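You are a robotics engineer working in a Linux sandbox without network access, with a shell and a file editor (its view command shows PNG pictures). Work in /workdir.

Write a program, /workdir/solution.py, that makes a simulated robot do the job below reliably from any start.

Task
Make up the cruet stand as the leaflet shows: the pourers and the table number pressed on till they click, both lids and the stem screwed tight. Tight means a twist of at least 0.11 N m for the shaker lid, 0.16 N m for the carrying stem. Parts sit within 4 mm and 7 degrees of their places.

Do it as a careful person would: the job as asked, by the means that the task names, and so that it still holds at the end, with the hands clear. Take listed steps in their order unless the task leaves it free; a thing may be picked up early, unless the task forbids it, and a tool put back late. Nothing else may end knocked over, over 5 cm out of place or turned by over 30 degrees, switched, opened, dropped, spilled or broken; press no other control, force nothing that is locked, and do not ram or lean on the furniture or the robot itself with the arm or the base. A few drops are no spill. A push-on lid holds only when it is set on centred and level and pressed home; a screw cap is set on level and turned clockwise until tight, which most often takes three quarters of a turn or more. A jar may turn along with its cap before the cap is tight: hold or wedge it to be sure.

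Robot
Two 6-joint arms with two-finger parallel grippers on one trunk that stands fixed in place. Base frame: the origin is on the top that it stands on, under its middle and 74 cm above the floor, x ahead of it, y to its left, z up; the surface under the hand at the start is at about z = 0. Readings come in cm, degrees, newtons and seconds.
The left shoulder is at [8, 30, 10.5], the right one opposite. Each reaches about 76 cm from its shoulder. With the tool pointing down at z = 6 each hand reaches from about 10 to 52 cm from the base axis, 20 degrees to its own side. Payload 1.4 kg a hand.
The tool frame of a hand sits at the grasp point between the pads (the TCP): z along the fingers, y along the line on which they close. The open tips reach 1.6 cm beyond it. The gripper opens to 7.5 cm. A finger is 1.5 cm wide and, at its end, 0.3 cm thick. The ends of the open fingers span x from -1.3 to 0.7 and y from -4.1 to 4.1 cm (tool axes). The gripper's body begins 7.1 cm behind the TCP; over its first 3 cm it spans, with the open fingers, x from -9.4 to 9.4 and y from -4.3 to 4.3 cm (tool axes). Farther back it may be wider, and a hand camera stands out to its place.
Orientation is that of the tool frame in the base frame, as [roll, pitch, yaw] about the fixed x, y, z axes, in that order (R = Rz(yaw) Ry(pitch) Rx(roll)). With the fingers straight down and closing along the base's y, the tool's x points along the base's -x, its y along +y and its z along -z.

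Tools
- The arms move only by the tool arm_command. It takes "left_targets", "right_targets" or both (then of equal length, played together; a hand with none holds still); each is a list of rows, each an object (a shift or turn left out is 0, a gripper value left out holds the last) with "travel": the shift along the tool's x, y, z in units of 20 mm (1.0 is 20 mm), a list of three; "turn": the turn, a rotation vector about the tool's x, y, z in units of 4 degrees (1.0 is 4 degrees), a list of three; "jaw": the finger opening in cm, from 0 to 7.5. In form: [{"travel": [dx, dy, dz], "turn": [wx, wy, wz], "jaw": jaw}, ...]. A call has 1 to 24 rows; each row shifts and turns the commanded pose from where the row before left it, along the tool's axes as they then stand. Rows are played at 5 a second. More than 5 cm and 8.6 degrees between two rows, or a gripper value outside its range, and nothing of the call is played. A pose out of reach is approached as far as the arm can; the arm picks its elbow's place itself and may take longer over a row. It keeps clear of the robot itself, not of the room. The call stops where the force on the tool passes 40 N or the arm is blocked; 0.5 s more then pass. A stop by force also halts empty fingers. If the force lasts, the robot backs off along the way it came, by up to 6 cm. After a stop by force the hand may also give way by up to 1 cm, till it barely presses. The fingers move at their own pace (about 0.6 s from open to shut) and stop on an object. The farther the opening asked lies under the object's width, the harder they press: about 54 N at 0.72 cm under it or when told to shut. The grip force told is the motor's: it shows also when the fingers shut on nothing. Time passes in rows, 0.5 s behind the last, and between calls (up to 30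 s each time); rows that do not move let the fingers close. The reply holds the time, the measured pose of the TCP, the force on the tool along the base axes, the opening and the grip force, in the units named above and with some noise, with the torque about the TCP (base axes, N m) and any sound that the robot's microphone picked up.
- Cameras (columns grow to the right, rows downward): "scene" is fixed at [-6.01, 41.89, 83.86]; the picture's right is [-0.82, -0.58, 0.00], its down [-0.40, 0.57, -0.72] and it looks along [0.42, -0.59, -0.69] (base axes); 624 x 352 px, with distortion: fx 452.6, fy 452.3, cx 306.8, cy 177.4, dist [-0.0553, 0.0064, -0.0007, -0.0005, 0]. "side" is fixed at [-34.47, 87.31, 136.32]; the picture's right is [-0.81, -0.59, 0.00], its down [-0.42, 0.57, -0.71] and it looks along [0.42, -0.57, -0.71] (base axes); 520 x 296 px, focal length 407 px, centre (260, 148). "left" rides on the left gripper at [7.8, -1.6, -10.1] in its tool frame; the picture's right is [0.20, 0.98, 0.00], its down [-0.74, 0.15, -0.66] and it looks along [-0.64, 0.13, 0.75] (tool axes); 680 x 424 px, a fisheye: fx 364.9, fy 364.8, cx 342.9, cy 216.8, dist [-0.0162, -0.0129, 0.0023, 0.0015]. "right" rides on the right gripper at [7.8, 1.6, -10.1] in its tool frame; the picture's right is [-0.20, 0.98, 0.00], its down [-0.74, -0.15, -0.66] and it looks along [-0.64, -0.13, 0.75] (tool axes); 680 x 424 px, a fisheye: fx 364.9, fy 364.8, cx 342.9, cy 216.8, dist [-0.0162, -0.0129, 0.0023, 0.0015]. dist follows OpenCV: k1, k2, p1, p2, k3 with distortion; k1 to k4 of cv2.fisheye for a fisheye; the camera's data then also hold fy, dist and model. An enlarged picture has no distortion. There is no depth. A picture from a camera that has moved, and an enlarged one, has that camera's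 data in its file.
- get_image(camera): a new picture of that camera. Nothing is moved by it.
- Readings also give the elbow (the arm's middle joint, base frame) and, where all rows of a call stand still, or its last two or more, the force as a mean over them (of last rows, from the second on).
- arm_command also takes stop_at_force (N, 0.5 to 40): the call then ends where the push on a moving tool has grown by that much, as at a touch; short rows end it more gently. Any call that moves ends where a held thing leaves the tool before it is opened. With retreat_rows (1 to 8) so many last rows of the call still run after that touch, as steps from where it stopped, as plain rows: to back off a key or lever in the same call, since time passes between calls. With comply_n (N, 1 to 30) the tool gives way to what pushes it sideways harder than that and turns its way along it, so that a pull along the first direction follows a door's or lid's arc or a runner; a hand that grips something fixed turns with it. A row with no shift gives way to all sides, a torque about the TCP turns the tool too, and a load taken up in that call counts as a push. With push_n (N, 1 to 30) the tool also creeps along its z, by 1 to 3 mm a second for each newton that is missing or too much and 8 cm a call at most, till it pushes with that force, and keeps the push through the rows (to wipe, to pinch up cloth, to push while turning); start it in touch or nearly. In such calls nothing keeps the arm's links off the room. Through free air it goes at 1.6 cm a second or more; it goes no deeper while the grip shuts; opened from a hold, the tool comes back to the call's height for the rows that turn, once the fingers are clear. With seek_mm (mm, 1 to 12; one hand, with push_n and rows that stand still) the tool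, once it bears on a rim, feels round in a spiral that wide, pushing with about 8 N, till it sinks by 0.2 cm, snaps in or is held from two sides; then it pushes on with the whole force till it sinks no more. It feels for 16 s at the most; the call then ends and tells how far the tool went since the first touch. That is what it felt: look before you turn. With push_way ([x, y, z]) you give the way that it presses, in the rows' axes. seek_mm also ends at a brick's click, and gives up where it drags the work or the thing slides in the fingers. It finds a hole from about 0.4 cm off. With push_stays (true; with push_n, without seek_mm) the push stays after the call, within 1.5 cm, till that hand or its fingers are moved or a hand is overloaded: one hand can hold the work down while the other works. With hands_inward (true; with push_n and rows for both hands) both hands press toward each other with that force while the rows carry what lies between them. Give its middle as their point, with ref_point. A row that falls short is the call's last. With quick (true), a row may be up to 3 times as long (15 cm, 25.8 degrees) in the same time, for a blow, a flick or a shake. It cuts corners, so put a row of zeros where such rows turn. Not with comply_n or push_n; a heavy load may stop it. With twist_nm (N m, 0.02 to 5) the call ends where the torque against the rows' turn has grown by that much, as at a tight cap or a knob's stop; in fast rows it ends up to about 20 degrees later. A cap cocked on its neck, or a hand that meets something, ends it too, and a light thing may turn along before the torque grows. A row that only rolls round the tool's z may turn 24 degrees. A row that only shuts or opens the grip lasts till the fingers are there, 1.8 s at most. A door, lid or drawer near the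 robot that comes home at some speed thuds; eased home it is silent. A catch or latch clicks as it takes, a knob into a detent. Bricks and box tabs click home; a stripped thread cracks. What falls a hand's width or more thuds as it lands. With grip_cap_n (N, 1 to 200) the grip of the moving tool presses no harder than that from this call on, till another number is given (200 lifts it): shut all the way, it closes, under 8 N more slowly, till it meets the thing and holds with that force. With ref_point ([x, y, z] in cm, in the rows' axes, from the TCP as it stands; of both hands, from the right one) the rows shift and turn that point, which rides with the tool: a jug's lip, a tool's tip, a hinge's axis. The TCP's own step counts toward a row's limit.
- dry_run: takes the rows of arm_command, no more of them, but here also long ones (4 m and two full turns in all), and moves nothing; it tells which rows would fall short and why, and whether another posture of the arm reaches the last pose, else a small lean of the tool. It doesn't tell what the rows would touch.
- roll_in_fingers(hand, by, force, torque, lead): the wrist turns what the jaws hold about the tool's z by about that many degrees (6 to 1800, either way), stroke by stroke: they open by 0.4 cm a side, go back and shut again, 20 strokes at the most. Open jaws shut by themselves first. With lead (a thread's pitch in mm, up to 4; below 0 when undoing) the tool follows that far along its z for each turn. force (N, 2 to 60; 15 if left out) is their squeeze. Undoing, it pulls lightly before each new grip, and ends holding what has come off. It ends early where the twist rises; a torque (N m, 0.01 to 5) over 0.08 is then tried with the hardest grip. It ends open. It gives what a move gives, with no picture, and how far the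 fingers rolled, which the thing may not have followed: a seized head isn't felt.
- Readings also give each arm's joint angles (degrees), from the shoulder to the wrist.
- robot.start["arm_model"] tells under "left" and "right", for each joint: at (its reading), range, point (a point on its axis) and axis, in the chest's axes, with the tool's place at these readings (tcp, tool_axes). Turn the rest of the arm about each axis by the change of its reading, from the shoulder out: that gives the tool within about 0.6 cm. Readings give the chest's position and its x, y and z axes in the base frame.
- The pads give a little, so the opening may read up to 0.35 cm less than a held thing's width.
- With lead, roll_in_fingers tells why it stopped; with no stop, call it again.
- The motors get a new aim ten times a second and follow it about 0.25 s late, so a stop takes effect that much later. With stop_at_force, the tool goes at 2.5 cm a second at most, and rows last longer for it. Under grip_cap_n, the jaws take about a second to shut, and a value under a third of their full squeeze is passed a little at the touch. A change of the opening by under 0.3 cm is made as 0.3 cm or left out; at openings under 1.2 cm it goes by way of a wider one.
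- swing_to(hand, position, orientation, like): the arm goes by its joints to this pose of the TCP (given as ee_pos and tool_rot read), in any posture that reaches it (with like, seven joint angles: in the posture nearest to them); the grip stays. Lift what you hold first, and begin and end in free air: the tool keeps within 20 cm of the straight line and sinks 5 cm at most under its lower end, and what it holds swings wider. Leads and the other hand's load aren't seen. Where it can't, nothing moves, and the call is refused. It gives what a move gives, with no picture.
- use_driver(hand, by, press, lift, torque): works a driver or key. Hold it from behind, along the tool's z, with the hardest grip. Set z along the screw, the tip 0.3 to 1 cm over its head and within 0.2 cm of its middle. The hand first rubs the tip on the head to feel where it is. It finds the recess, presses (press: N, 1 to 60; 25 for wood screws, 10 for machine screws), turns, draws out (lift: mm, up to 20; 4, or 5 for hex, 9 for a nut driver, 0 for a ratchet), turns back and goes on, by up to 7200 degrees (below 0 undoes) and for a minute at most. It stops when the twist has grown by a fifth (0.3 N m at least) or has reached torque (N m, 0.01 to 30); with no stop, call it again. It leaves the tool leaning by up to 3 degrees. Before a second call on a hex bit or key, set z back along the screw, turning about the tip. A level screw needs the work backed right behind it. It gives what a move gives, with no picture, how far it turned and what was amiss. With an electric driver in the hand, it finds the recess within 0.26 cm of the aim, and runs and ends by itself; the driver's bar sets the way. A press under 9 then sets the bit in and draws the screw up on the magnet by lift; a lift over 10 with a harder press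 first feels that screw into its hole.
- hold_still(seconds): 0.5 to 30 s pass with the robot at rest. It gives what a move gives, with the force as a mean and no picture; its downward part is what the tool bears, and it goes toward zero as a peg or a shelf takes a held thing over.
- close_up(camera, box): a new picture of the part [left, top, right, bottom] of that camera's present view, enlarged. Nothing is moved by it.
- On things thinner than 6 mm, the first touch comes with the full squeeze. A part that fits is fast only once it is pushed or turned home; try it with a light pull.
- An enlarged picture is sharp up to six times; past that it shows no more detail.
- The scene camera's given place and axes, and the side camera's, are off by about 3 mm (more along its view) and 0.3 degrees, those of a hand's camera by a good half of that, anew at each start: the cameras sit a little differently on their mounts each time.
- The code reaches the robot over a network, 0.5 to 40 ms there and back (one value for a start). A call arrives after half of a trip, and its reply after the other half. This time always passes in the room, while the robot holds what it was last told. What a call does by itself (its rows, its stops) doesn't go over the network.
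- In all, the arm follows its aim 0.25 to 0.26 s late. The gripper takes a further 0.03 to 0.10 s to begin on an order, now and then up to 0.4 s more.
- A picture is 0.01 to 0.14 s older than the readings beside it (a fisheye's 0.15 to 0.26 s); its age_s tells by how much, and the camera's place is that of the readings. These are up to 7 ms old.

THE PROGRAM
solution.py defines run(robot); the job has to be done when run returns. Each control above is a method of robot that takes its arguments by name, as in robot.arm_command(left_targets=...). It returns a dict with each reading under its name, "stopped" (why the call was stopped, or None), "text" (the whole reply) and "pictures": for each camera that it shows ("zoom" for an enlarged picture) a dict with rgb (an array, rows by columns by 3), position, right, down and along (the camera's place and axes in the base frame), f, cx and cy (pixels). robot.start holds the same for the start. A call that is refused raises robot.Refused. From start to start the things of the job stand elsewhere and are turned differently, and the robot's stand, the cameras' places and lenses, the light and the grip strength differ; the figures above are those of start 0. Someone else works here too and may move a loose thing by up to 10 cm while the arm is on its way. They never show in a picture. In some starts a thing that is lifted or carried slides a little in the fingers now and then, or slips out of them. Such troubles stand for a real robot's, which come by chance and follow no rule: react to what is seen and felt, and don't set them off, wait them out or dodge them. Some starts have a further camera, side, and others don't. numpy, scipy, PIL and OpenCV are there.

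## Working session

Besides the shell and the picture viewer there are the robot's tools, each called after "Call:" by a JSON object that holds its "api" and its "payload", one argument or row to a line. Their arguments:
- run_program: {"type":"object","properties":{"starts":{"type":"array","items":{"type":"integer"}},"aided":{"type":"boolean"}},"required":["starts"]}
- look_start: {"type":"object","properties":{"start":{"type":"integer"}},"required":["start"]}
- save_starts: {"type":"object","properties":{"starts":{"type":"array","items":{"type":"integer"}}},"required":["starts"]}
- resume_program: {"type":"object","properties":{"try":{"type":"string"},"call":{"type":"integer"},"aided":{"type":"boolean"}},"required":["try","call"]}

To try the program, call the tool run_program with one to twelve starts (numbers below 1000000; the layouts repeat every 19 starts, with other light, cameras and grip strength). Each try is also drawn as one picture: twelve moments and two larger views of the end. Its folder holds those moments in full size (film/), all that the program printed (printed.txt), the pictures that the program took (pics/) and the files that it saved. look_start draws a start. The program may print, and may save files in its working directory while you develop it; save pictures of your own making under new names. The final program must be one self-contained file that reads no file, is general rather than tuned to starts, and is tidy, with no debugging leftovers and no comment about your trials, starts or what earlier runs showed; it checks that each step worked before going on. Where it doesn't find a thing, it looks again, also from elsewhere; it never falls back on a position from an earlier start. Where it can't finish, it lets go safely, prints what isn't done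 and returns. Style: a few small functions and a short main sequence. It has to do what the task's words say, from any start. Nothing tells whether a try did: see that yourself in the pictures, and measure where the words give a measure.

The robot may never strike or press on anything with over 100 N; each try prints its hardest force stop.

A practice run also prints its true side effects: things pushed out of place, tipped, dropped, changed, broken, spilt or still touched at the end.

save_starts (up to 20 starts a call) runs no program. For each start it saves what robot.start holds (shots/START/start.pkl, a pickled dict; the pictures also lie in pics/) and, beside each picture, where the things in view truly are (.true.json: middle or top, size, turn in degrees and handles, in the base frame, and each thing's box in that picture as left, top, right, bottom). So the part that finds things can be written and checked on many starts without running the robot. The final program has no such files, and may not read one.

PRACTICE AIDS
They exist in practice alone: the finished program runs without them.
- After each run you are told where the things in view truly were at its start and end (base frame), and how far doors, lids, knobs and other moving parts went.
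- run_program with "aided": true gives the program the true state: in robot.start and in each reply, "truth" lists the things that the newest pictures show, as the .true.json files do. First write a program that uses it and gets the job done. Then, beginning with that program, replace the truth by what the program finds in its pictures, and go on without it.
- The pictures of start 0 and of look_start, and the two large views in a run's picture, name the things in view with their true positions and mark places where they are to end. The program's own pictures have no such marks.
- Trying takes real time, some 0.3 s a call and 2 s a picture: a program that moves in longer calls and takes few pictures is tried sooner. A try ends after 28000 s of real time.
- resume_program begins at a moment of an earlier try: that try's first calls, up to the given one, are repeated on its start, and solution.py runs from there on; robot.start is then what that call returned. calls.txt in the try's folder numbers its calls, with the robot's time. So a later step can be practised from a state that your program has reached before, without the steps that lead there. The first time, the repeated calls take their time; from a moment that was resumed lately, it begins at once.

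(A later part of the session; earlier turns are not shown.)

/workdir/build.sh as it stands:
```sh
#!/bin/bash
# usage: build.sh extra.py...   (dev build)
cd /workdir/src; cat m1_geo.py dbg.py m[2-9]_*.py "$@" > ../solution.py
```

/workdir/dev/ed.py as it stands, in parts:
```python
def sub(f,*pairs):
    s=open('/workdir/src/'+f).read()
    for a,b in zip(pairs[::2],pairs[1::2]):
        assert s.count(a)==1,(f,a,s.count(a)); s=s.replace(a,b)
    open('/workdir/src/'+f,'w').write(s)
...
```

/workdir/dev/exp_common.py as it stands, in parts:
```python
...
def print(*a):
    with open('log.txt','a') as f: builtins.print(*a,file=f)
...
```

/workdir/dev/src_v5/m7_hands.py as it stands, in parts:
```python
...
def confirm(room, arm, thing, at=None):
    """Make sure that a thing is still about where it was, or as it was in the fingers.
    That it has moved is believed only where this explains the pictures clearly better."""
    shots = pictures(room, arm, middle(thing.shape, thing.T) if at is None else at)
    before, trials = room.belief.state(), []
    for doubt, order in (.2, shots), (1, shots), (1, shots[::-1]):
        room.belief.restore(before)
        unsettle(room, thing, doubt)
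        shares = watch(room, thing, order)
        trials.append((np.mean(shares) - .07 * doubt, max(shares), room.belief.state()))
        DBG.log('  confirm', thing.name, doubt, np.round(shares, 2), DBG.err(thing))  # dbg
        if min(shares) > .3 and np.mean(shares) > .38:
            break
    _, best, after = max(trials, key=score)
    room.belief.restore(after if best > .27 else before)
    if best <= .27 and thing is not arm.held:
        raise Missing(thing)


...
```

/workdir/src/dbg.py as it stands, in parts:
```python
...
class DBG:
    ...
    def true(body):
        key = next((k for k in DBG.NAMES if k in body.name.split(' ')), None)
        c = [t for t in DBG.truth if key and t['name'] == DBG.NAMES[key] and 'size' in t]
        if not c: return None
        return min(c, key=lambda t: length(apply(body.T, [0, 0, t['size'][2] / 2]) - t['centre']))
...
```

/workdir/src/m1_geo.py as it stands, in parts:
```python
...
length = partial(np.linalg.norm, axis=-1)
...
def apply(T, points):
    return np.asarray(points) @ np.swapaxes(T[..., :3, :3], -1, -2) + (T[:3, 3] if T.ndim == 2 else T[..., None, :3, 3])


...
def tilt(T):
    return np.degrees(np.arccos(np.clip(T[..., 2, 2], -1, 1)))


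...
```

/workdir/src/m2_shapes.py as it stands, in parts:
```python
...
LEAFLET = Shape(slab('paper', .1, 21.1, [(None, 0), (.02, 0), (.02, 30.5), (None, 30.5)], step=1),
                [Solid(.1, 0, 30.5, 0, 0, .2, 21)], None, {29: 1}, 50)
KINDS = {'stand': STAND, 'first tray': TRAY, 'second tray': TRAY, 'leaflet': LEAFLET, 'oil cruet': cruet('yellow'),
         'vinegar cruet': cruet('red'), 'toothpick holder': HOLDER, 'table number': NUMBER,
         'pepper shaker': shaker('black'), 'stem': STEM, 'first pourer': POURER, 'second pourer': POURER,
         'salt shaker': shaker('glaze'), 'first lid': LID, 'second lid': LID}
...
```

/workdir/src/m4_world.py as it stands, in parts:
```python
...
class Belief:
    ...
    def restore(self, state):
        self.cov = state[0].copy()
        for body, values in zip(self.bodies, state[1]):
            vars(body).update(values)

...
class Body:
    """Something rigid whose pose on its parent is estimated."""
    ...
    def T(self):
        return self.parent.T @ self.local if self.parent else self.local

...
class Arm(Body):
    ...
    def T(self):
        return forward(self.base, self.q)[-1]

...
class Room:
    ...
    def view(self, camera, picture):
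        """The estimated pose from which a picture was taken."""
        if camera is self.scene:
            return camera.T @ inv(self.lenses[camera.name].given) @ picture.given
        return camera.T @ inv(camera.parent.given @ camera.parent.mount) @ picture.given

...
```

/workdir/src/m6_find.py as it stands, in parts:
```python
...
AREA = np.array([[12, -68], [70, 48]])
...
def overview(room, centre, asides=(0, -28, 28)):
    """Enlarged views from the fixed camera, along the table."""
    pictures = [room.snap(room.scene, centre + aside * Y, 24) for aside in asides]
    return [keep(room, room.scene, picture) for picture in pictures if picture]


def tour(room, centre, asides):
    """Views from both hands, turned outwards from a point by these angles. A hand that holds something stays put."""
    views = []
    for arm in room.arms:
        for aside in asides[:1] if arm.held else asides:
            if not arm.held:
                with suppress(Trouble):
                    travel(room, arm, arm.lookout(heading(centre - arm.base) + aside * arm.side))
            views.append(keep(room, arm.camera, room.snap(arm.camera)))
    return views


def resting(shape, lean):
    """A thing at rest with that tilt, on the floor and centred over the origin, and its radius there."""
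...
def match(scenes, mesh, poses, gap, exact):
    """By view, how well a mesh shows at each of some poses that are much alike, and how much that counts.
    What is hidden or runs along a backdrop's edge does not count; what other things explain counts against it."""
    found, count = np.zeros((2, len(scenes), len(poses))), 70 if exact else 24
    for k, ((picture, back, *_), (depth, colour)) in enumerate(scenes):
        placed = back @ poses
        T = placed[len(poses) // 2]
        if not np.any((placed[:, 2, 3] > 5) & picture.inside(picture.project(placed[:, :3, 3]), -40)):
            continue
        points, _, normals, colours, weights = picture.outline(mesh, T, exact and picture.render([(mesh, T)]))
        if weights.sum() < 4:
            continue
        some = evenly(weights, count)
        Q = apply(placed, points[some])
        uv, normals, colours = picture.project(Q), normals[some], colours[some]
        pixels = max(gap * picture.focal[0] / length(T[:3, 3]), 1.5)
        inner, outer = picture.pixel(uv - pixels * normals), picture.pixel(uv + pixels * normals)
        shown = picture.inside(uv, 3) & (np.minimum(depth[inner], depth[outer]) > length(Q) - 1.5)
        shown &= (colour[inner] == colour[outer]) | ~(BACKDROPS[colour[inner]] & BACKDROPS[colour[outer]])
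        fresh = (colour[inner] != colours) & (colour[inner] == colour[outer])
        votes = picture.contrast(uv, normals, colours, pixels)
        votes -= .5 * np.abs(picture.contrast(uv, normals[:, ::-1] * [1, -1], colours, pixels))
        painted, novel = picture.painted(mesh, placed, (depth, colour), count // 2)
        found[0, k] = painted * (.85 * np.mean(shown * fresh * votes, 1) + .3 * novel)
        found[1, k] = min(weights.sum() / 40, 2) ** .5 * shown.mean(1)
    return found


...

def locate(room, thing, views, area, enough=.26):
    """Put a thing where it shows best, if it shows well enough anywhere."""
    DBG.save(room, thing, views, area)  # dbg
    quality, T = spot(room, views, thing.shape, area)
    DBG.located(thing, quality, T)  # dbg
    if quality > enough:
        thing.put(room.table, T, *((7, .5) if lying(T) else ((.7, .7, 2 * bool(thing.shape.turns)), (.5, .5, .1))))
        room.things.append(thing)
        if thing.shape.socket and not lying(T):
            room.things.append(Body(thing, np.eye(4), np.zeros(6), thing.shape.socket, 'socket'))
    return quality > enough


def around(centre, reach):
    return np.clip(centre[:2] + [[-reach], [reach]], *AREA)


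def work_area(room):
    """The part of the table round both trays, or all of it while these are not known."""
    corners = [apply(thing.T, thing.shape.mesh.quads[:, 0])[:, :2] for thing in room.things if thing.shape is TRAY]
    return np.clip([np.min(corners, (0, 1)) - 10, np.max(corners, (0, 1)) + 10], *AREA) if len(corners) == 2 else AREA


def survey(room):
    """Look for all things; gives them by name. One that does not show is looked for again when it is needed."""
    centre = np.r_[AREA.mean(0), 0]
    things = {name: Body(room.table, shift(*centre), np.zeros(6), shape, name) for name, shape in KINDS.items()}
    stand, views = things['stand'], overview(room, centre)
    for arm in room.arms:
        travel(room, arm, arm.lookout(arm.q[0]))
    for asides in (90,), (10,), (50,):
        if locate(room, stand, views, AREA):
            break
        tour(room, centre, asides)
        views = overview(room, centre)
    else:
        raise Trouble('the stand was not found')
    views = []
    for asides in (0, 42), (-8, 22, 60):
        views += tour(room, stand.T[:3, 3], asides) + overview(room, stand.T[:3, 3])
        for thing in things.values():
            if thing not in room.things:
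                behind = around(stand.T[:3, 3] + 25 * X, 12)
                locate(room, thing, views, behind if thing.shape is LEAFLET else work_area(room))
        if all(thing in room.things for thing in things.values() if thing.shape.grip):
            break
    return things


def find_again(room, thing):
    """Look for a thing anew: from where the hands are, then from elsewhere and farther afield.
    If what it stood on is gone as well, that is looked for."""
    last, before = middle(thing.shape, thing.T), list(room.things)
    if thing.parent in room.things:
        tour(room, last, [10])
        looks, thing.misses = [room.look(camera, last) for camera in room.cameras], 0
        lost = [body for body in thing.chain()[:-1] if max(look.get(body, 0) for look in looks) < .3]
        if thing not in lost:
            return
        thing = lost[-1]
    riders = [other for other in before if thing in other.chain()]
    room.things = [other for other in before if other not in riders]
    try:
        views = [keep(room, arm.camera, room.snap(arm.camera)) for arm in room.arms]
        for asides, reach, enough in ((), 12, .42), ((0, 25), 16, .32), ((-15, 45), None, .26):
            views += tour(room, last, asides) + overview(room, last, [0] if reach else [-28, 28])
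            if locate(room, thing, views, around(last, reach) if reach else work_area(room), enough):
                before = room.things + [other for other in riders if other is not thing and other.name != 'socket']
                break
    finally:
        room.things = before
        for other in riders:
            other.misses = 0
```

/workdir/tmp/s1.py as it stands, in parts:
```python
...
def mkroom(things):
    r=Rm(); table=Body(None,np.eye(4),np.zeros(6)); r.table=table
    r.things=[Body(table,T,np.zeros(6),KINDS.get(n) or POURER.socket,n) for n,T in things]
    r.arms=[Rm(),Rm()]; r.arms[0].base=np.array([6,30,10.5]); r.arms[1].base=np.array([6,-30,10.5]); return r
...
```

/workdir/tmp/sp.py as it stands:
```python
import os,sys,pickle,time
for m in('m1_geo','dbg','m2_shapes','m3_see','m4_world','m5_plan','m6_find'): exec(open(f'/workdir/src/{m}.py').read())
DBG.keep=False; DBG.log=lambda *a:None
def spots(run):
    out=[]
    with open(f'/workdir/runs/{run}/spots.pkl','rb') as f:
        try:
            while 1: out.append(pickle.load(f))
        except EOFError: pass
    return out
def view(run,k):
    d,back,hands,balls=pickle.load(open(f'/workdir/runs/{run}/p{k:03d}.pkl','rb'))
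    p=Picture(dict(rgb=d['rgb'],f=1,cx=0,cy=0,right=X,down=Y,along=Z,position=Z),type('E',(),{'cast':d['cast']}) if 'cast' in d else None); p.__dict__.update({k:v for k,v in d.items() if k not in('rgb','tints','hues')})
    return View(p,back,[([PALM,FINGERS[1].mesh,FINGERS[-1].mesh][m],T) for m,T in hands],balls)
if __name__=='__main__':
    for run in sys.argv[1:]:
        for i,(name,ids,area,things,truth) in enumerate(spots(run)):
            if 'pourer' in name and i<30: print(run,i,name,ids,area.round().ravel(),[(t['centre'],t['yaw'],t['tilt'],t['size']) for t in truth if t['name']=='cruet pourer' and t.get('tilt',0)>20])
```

```bash
cd /workdir/tmp; grep located ../runs/020_start91/log.txt | head -24 | cut -c1-120; cat > n6.py <<'EOF'
exec(open('s1.py').read().split("if __name__=='__main__':\n    run=")[0])
run,i=sys.argv[1],int(sys.argv[2])
name,ids,area,things,truth=spots(run)[i]; print(area)
for t in truth:
    if 'size' in t: print(t['name'],t['centre'],t['tilt'])
ims=[]
for k in ids:
    v=view(run,k); im=(255*(v.picture.rgb[:,:,::-1]/255)**.7).astype(np.uint8); s=300/im.shape[0]
    im=cv2.resize(im,None,fx=s,fy=s); ims.append(cv2.copyMakeBorder(im,0,0,0,max(0,482-im.shape[1]),0)[:300,:482])
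while len(ims)%3: ims.append(0*ims[0])
cv2.imwrite('a.png',np.vstack([np.hstack(ims[i:i+3]) for i in range(0,len(ims),3)]))
EOF
python3 n6.py 020_start91 7
```

```text
[5|5] located stand 0.45/0.19 [-0.74 -0.21 -0.  ] tilt 0/0 yaw 2 -90.0
[16|42] located first tray 0.76/0.67 [ 0.12 -0.29  0.  ] tilt 0/0 yaw 3 -87.0
[16|42] located second tray 0.67/0.00 [-0.78 -0.57  0.  ] tilt 0/0 yaw 3 -86.0
[16|42] located leaflet 0.56/0.56 [ 56.08 -19.7    0.06] yaw 4 None
[16|42] located oil cruet 0.67/0.22 [-0.6  -0.18  0.  ] tilt 0/0 yaw 0 -86.0
[16|42] located vinegar cruet 0.46/0.17 [-0.02 -0.26  0.  ] tilt 0/0 yaw 0 35.0
[16|42] located toothpick holder 0.59/0.00 [-0.67 -0.18 -0.  ] tilt 0/0 yaw 0 -86.0
[16|42] located table number 0.49/0.00 [-0.2  -0.46 -0.2 ] tilt 105/96 axis 30 116.0
[16|42] located pepper shaker 0.64/0.15 [-0.17 -0.3   0.  ] tilt 0/0 yaw 0 -87.0
[16|42] located stem 0.54/0.23 [-0.2  -0.4  -0.05] tilt 0/0 yaw 0 -87.0
[16|42] located first pourer 0.61/0.61 [-0.69 -0.23 -0.1 ] tilt 0/0 yaw 0 -86.0
[16|42] located second pourer 0.61/0.35 [-0.43 -0.2  -0.1 ] tilt 0/0 yaw 0 -86.0
[16|42] located salt shaker 0.28/0.28 [-0.04 -0.13  0.  ] tilt 0/0 yaw 0 169.0
[16|42] located first lid 0.47/0.30 [-0.18 -0.38 -0.05] tilt 0/0 yaw 0 -87.0
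[16|42] located second lid 0.46/0.29 [ 0.47 -0.39 -0.05] tilt 0/0 yaw 0 -87.0
[21|77] located table number 0.52/0.00 [-0.38 -0.38 -0.2 ] tilt 105/96 axis 30 116.0
[602|1064] located table number 0.54/0.00 [-0.11 -0.15 -0.2 ] tilt 105/96 axis 30 116.0
[630|1103] located table number 0.53/0.00 [-0.18 -0.07  0.  ] tilt 105/105 axis 90 -180.0
[[ 12.   -68.  ]
 [ 63.69  27.85]]
cruet stand base [38.0, -22.5, 1.3] 0
small oil cruet [45.8, 9.6, 5.7] 0
small vinegar cruet [48.2, -3.3, 5.7] 0
glazed salt shaker [51.3, -33.4, 3.0] 0
glazed pepper shaker [36.4, -55.8, 3.4] 0
toothpick holder [27.2, 2.9, 3.7] 0
cruet pourer [35.8, 9.0, 3.3] 0
cruet pourer [36.5, -2.0, 3.3] 0
shaker lid [27.0, -48.3, 1.4] 0
shaker lid [27.4, -56.3, 1.4] 0
carrying stem [46.2, -60.3, 7.6] 0
table number [41.6, -43.1, 1.5] 96
cruet tray [36.9, -54.8, 1.1] 0
cruet tray [37.2, 4.1, 0.9] 0
leaflet [65.2, -23.6, 13.3] 0
```

View /workdir/tmp/a.png

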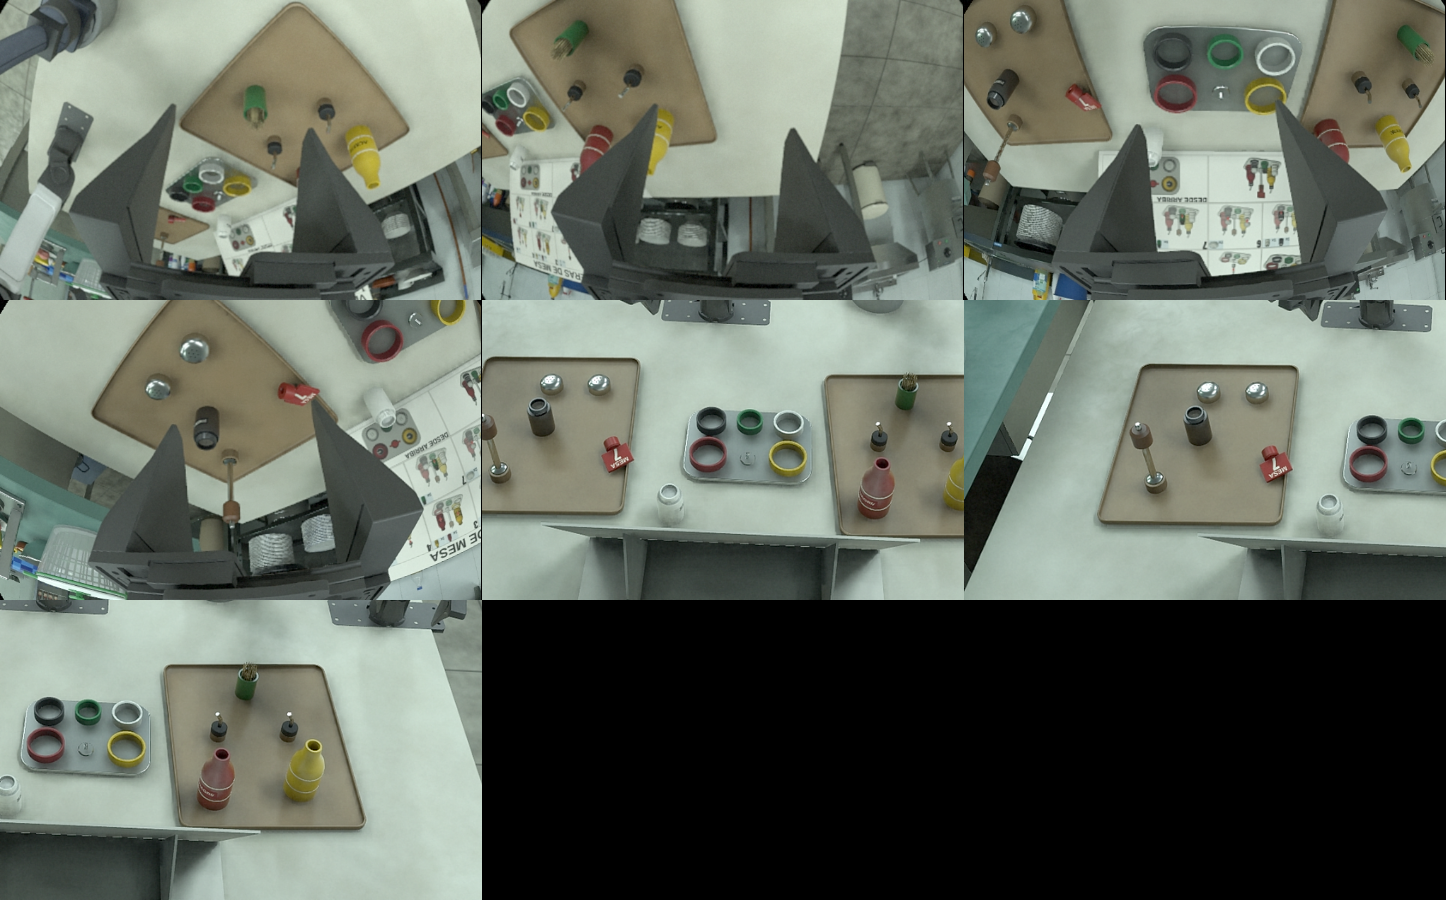

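```bash
cd /workdir; cat > /tmp/e.py <<'EOF'
exec(open('/workdir/dev/ed.py').read())
sub('m6_find.py',"(.85 * np.mean(shown * fresh * votes, 1) + .3 * novel)","(np.mean(shown * fresh * votes, 1) + .3 * novel)",
"""    views = []
    for asides in (0, 42), (-8, 22, 60):
        views += tour(room, stand.T[:3, 3], asides) + overview(room, stand.T[:3, 3])
        for thing in things.values():
            if thing not in room.things:
                behind = around(stand.T[:3, 3] + 25 * X, 12)
                locate(room, thing, views, behind if thing.shape is LEAFLET else work_area(room))
        if all(thing in room.things for thing in things.values() if thing.shape.grip):
            break
    return things
""","""    views, centre = [], stand.T[:3, 3]
    for asides, enough in ((0, 42), .5), ((-8, 22, 60), .42), ((), .22):
        if asides:
            views += tour(room, centre, asides) + overview(room, centre)
        for thing in things.values():
            if thing not in room.things:
                area = around(centre + 25 * X, 12) if thing.shape is LEAFLET else work_area(room)
                locate(room, thing, views, area, enough if thing.shape.grip else .26)
        if all(thing in room.things for thing in things.values() if thing.shape.grip):
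            break
    return things
""","def locate(room, thing, views, area, enough=.26):","def locate(room, thing, views, area, enough):",
"if locate(room, stand, views, AREA):","if locate(room, stand, views, AREA, .28):",
'''    """Look for all things; gives them by name. One that does not show is looked for again when it is needed."""''',
'''    """Look for all things, and take the clearest finds first. Gives them by name.
    One that does not show is looked for again when it is needed."""''',
"((), 12, .42), ((0, 25), 16, .32), ((-15, 45), None, .26)","((), 12, .45), ((0, 25), 16, .34), ((-15, 45), None, .22)")
EOF
python3 /tmp/e.py; cd tmp; cat > s3.py <<'EOF'
exec(open('s1.py').read().split("if __name__=='__main__':\n    run=")[0])
for run in sys.argv[1:]:
    sp=spots(run); name,ids,area,things,truth=sp[4]; DBG.truth=truth
    room=mkroom(things); views=[view(run,k) for k in ids]; out=[]
    DBG.save=lambda *a:None; DBG.located=lambda *a:None
    for enough in .5,.42,.22:
      for name in list(KINDS)[4:]:
        if name in [t.name for t in room.things]: continue
        b=Body(room.table,np.eye(4),np.zeros(6),KINDS[name],name)
        ok=locate(room,b,views,area,enough)
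        q,b.local=DBG.best[0]; t=DBG.true(b); e=length(apply(b.T,[0,0,t['size'][2]/2])-t['centre'])
        false=[a for a,B in DBG.best if (c:=copy(b)) and not setattr(c,'local',B) and (u:=DBG.true(c)) and length(apply(c.T,[0,0,u['size'][2]/2])-u['centre'])>4]
        out.append('%s %.0f/%.0f%s%s'%(name.split()[0][:3]+name.split()[-1][0],100*q,100*max(false+[0]),' !!%.0f,%d/%d'%(e,tilt(b.T),t['tilt']) if e>2.2 or abs(tilt(b.T)-t['tilt'])>30 else '','' if ok else '?'))
    print(run[9:],*out,flush=True)
EOF
export OMP_NUM_THREADS=1 OPENBLAS_NUM_THREADS=1; (python3 s3.py 020_start91 020_start88 020_start92 019_start61 019_start64  > o1.txt 2>&1 &  python3 s3.py 020_start89 020_start93 019_start67 019_start71 020_start87  > o2.txt 2>&1; wait); cat o1.txt o2.txt
```

```text
Still running in the background as job /tmp/bash_jobs.1000/ce908f40a37b (pid 10043).
```

```bash
cd /workdir/tmp; cat o1.txt o2.txt
```

```text
91 oilc 87/0 vinc 58/0 tooh 77/0 tabn 64/0 peps 78/0 stes 62/22 firp 78/39 secp 77/40 sals 28/25? firl 64/0 secl 63/0 sals 28/22? sals 28/22
88 oilc 82/0 vinc 54/14 tooh 72/0 tabn 80/0 peps 79/19 stes 68/22 firp 78/36 secp 50/37? sals 87/26 firl 62/31 secl 60/31 secp 50/12
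92 oilc 73/34 vinc 52/21 tooh 65/0 tabn 78/0 peps 83/0 stes 71/20 firp 74/0 secp 48/39 !!3,89/90? sals 87/28 firl 57/38 secl 47/38? secp 48/32 !!3,89/90 secl 47/0
61 oilc 79/31 vinc 52/37 tooh 60/0 tabn 84/0 peps 74/0 stes 51/23 firp 72/36 secp 67/36 sals 85/27 firl 57/0 secl 50/0? secl 50/0
64 oilc 78/34 vinc 51/21 tooh 62/0 tabn 81/0 peps 85/0 stes 66/19 firp 71/43 secp 58/43 sals 96/0 firl 56/0 secl 55/0
89 oilc 79/26 vinc 35/22? tooh 71/0 tabn 89/43 peps 81/0 stes 62/23 firp 74/36 secp 60/43 sals 69/26 firl 59/0 secl 52/0 vinc 35/22? vinc 35/22
93 oilc 83/33 vinc 68/0 tooh 57/0 tabn 79/0 peps 84/0 stes 69/25 firp 61/0 secp 61/25 sals 83/0 firl 61/15 secl 60/15
67 oilc 84/34 vinc 54/26 tooh 73/0 tabn 57/0 peps 74/17 stes 63/23 firp 69/28 secp 29/28 !!2,0/85? sals 35/27? firl 64/0 secl 60/0 secp 29/28 !!2,0/85? sals 35/18? secp 29/28 !!2,0/85 sals 35/21
71 oilc 81/36 vinc 64/32 tooh 49/0? tabn 88/0 peps 82/0 stes 55/19 firp 77/37 secp 48/37? sals 90/22 firl 45/32? secl 45/32? tooh 49/0 secp 48/37 firl 45/0 secl 43/0
87 oilc 69/20 vinc 54/26 tooh 77/0 tabn 88/0 peps 79/0 stes 61/19 firp 76/44 secp 58/44 sals 90/26 firl 57/0 secl 50/31
```

```bash
cd /workdir; cat > /tmp/e.py <<'EOF'
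exec(open('/workdir/dev/ed.py').read())
sub('m7_hands.py',"""    room.belief.restore(after if best > .27 else before)
    if best <= .27 and thing is not arm.held:""","""    room.belief.restore(after if best > .22 else before)
    if best <= .22 and thing is not arm.held:""")
EOF
python3 /tmp/e.py; ./build.sh; cd tmp; cat t.py | head -40; export OMP_NUM_THREADS=1 OPENBLAS_NUM_THREADS=1; (python3 t.py 18 > o1.txt 2>&1 & python3 t.py 13 > o2.txt 2>&1; wait); tail -n 20 o1.txt o2.txt | cut -c1-400
```

```text
import sys
exec(open('../solution.py').read()); exec(open('../dev/mock.py').read())
Room.snap=lambda *a,**k:None
confirm=find_again=lambda *a:None
_s=shut
def shut(arm,part,tool): m.width=part.shape.grip.width; _s(arm,part,tool)
_l=Arm.line
Arm.line=lambda s,*a,**k:_l(s,*a,**{**k,**({'press':0} if 'press' in k else {})})
_r=route
def route(room,arm,goal):
    t=time.time(); p=_r(room,arm,goal)
    if p is None or time.time()-t>8: print('[route',arm.name,p if p is None else len(p),'%.0fs]'%(time.time()-t),end=' ')
    if p is None and time.time()-t>3:
        ends=np.array([arm.q,inverse(arm.base,goal)]); g=gaps(arm,ends,arm.jaw,room.things,room.other(arm)); names=['tab']+[t.name for t in room.things if t is not arm.held]+['other','self']
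        print(ends.round(),[[(n,round(x,1)) for n,x in zip(names,r.tolist()) if x<2.5] for r in g],arm.held and tilt(forward(arm.base,ends)[-1]@arm.held.local))
        for x in np.linspace(*ends,12): print(x.round(),[(n,round(v,1)) for n,v in zip(names,gaps(arm,x[None],arm.jaw,room.things,room.other(arm))[0].tolist()) if v<2.5],forward(arm.base,x)[-1][:3,3].round())
        raise SystemExit
    return p
def log(*a):
    if a[0]=='PLAN': print(a[1][:6],a[2],a[3][0]+str(a[4]),a[5] or '','' if a[6] else a[8][:2].round(),end='; ',flush=True)
    if a[0]=='TROUBLE': print('TROUBLE',a[1],end='; ')
DBG.log=log
for n in sys.argv[1:]:
    n,axis=map(int,(n+':0').split(':')[:2])
    def survey(room):
        P=true_things(room,axis)
        for arm in room.arms: travel(room,arm,arm.lookout(arm.q[0]))
        return P
    print('\n==',n,axis,end=' '); t=time.time(); m=Mock(n)
    try: run(m)
    except Trouble as e: print('FAILED',e)
    print('%ds rows %d'%(time.time()-t,m.rows))
==> o1.txt <==

== 18 0 table  21.7 r140  [19. 24.]; [route right None 0s] stem 4.4 r30 135 ; oil cr 3.2 l50  ; [route left None 0s] vinega 4.3 r45  ; [route right None 0s] first  2.8 r25  ; [route right None 0s] second 2.3 r20  ; salt s 2.6 r40  ; pepper 2.7 r40  ; first  12.0 r40 75 ; second 13.2 r35 75 ; toothp 4.9 r45  ; [route right None 0s] table  12.3 l85  ; [route left None 0s] table  2.9 r30  ; [route ri

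==> o2.txt <==

== 13 0 table  19.4 r-80  [ 22. -15.]; stem 4.4 r40 120 ; oil cr 3.2 l50  ; [route left None 0s] vinega 3.7 r40  ; [route right None 0s] first  2.8 r25  ; [route right None 0s] second 2.3 r20  ; salt s 2.9 r40  ; pepper 2.7 r40  ; first  12.0 r40 75 ; second 13.2 r35 75 ; toothp 5.0 r45  ; [route right None 0s] [route right None 0s] table  11.4 r75  ; 31s rows 2837
```

```bash
cd /workdir; cp -r src dev/src_v6; ./build.sh
```

```text
(no output)
```

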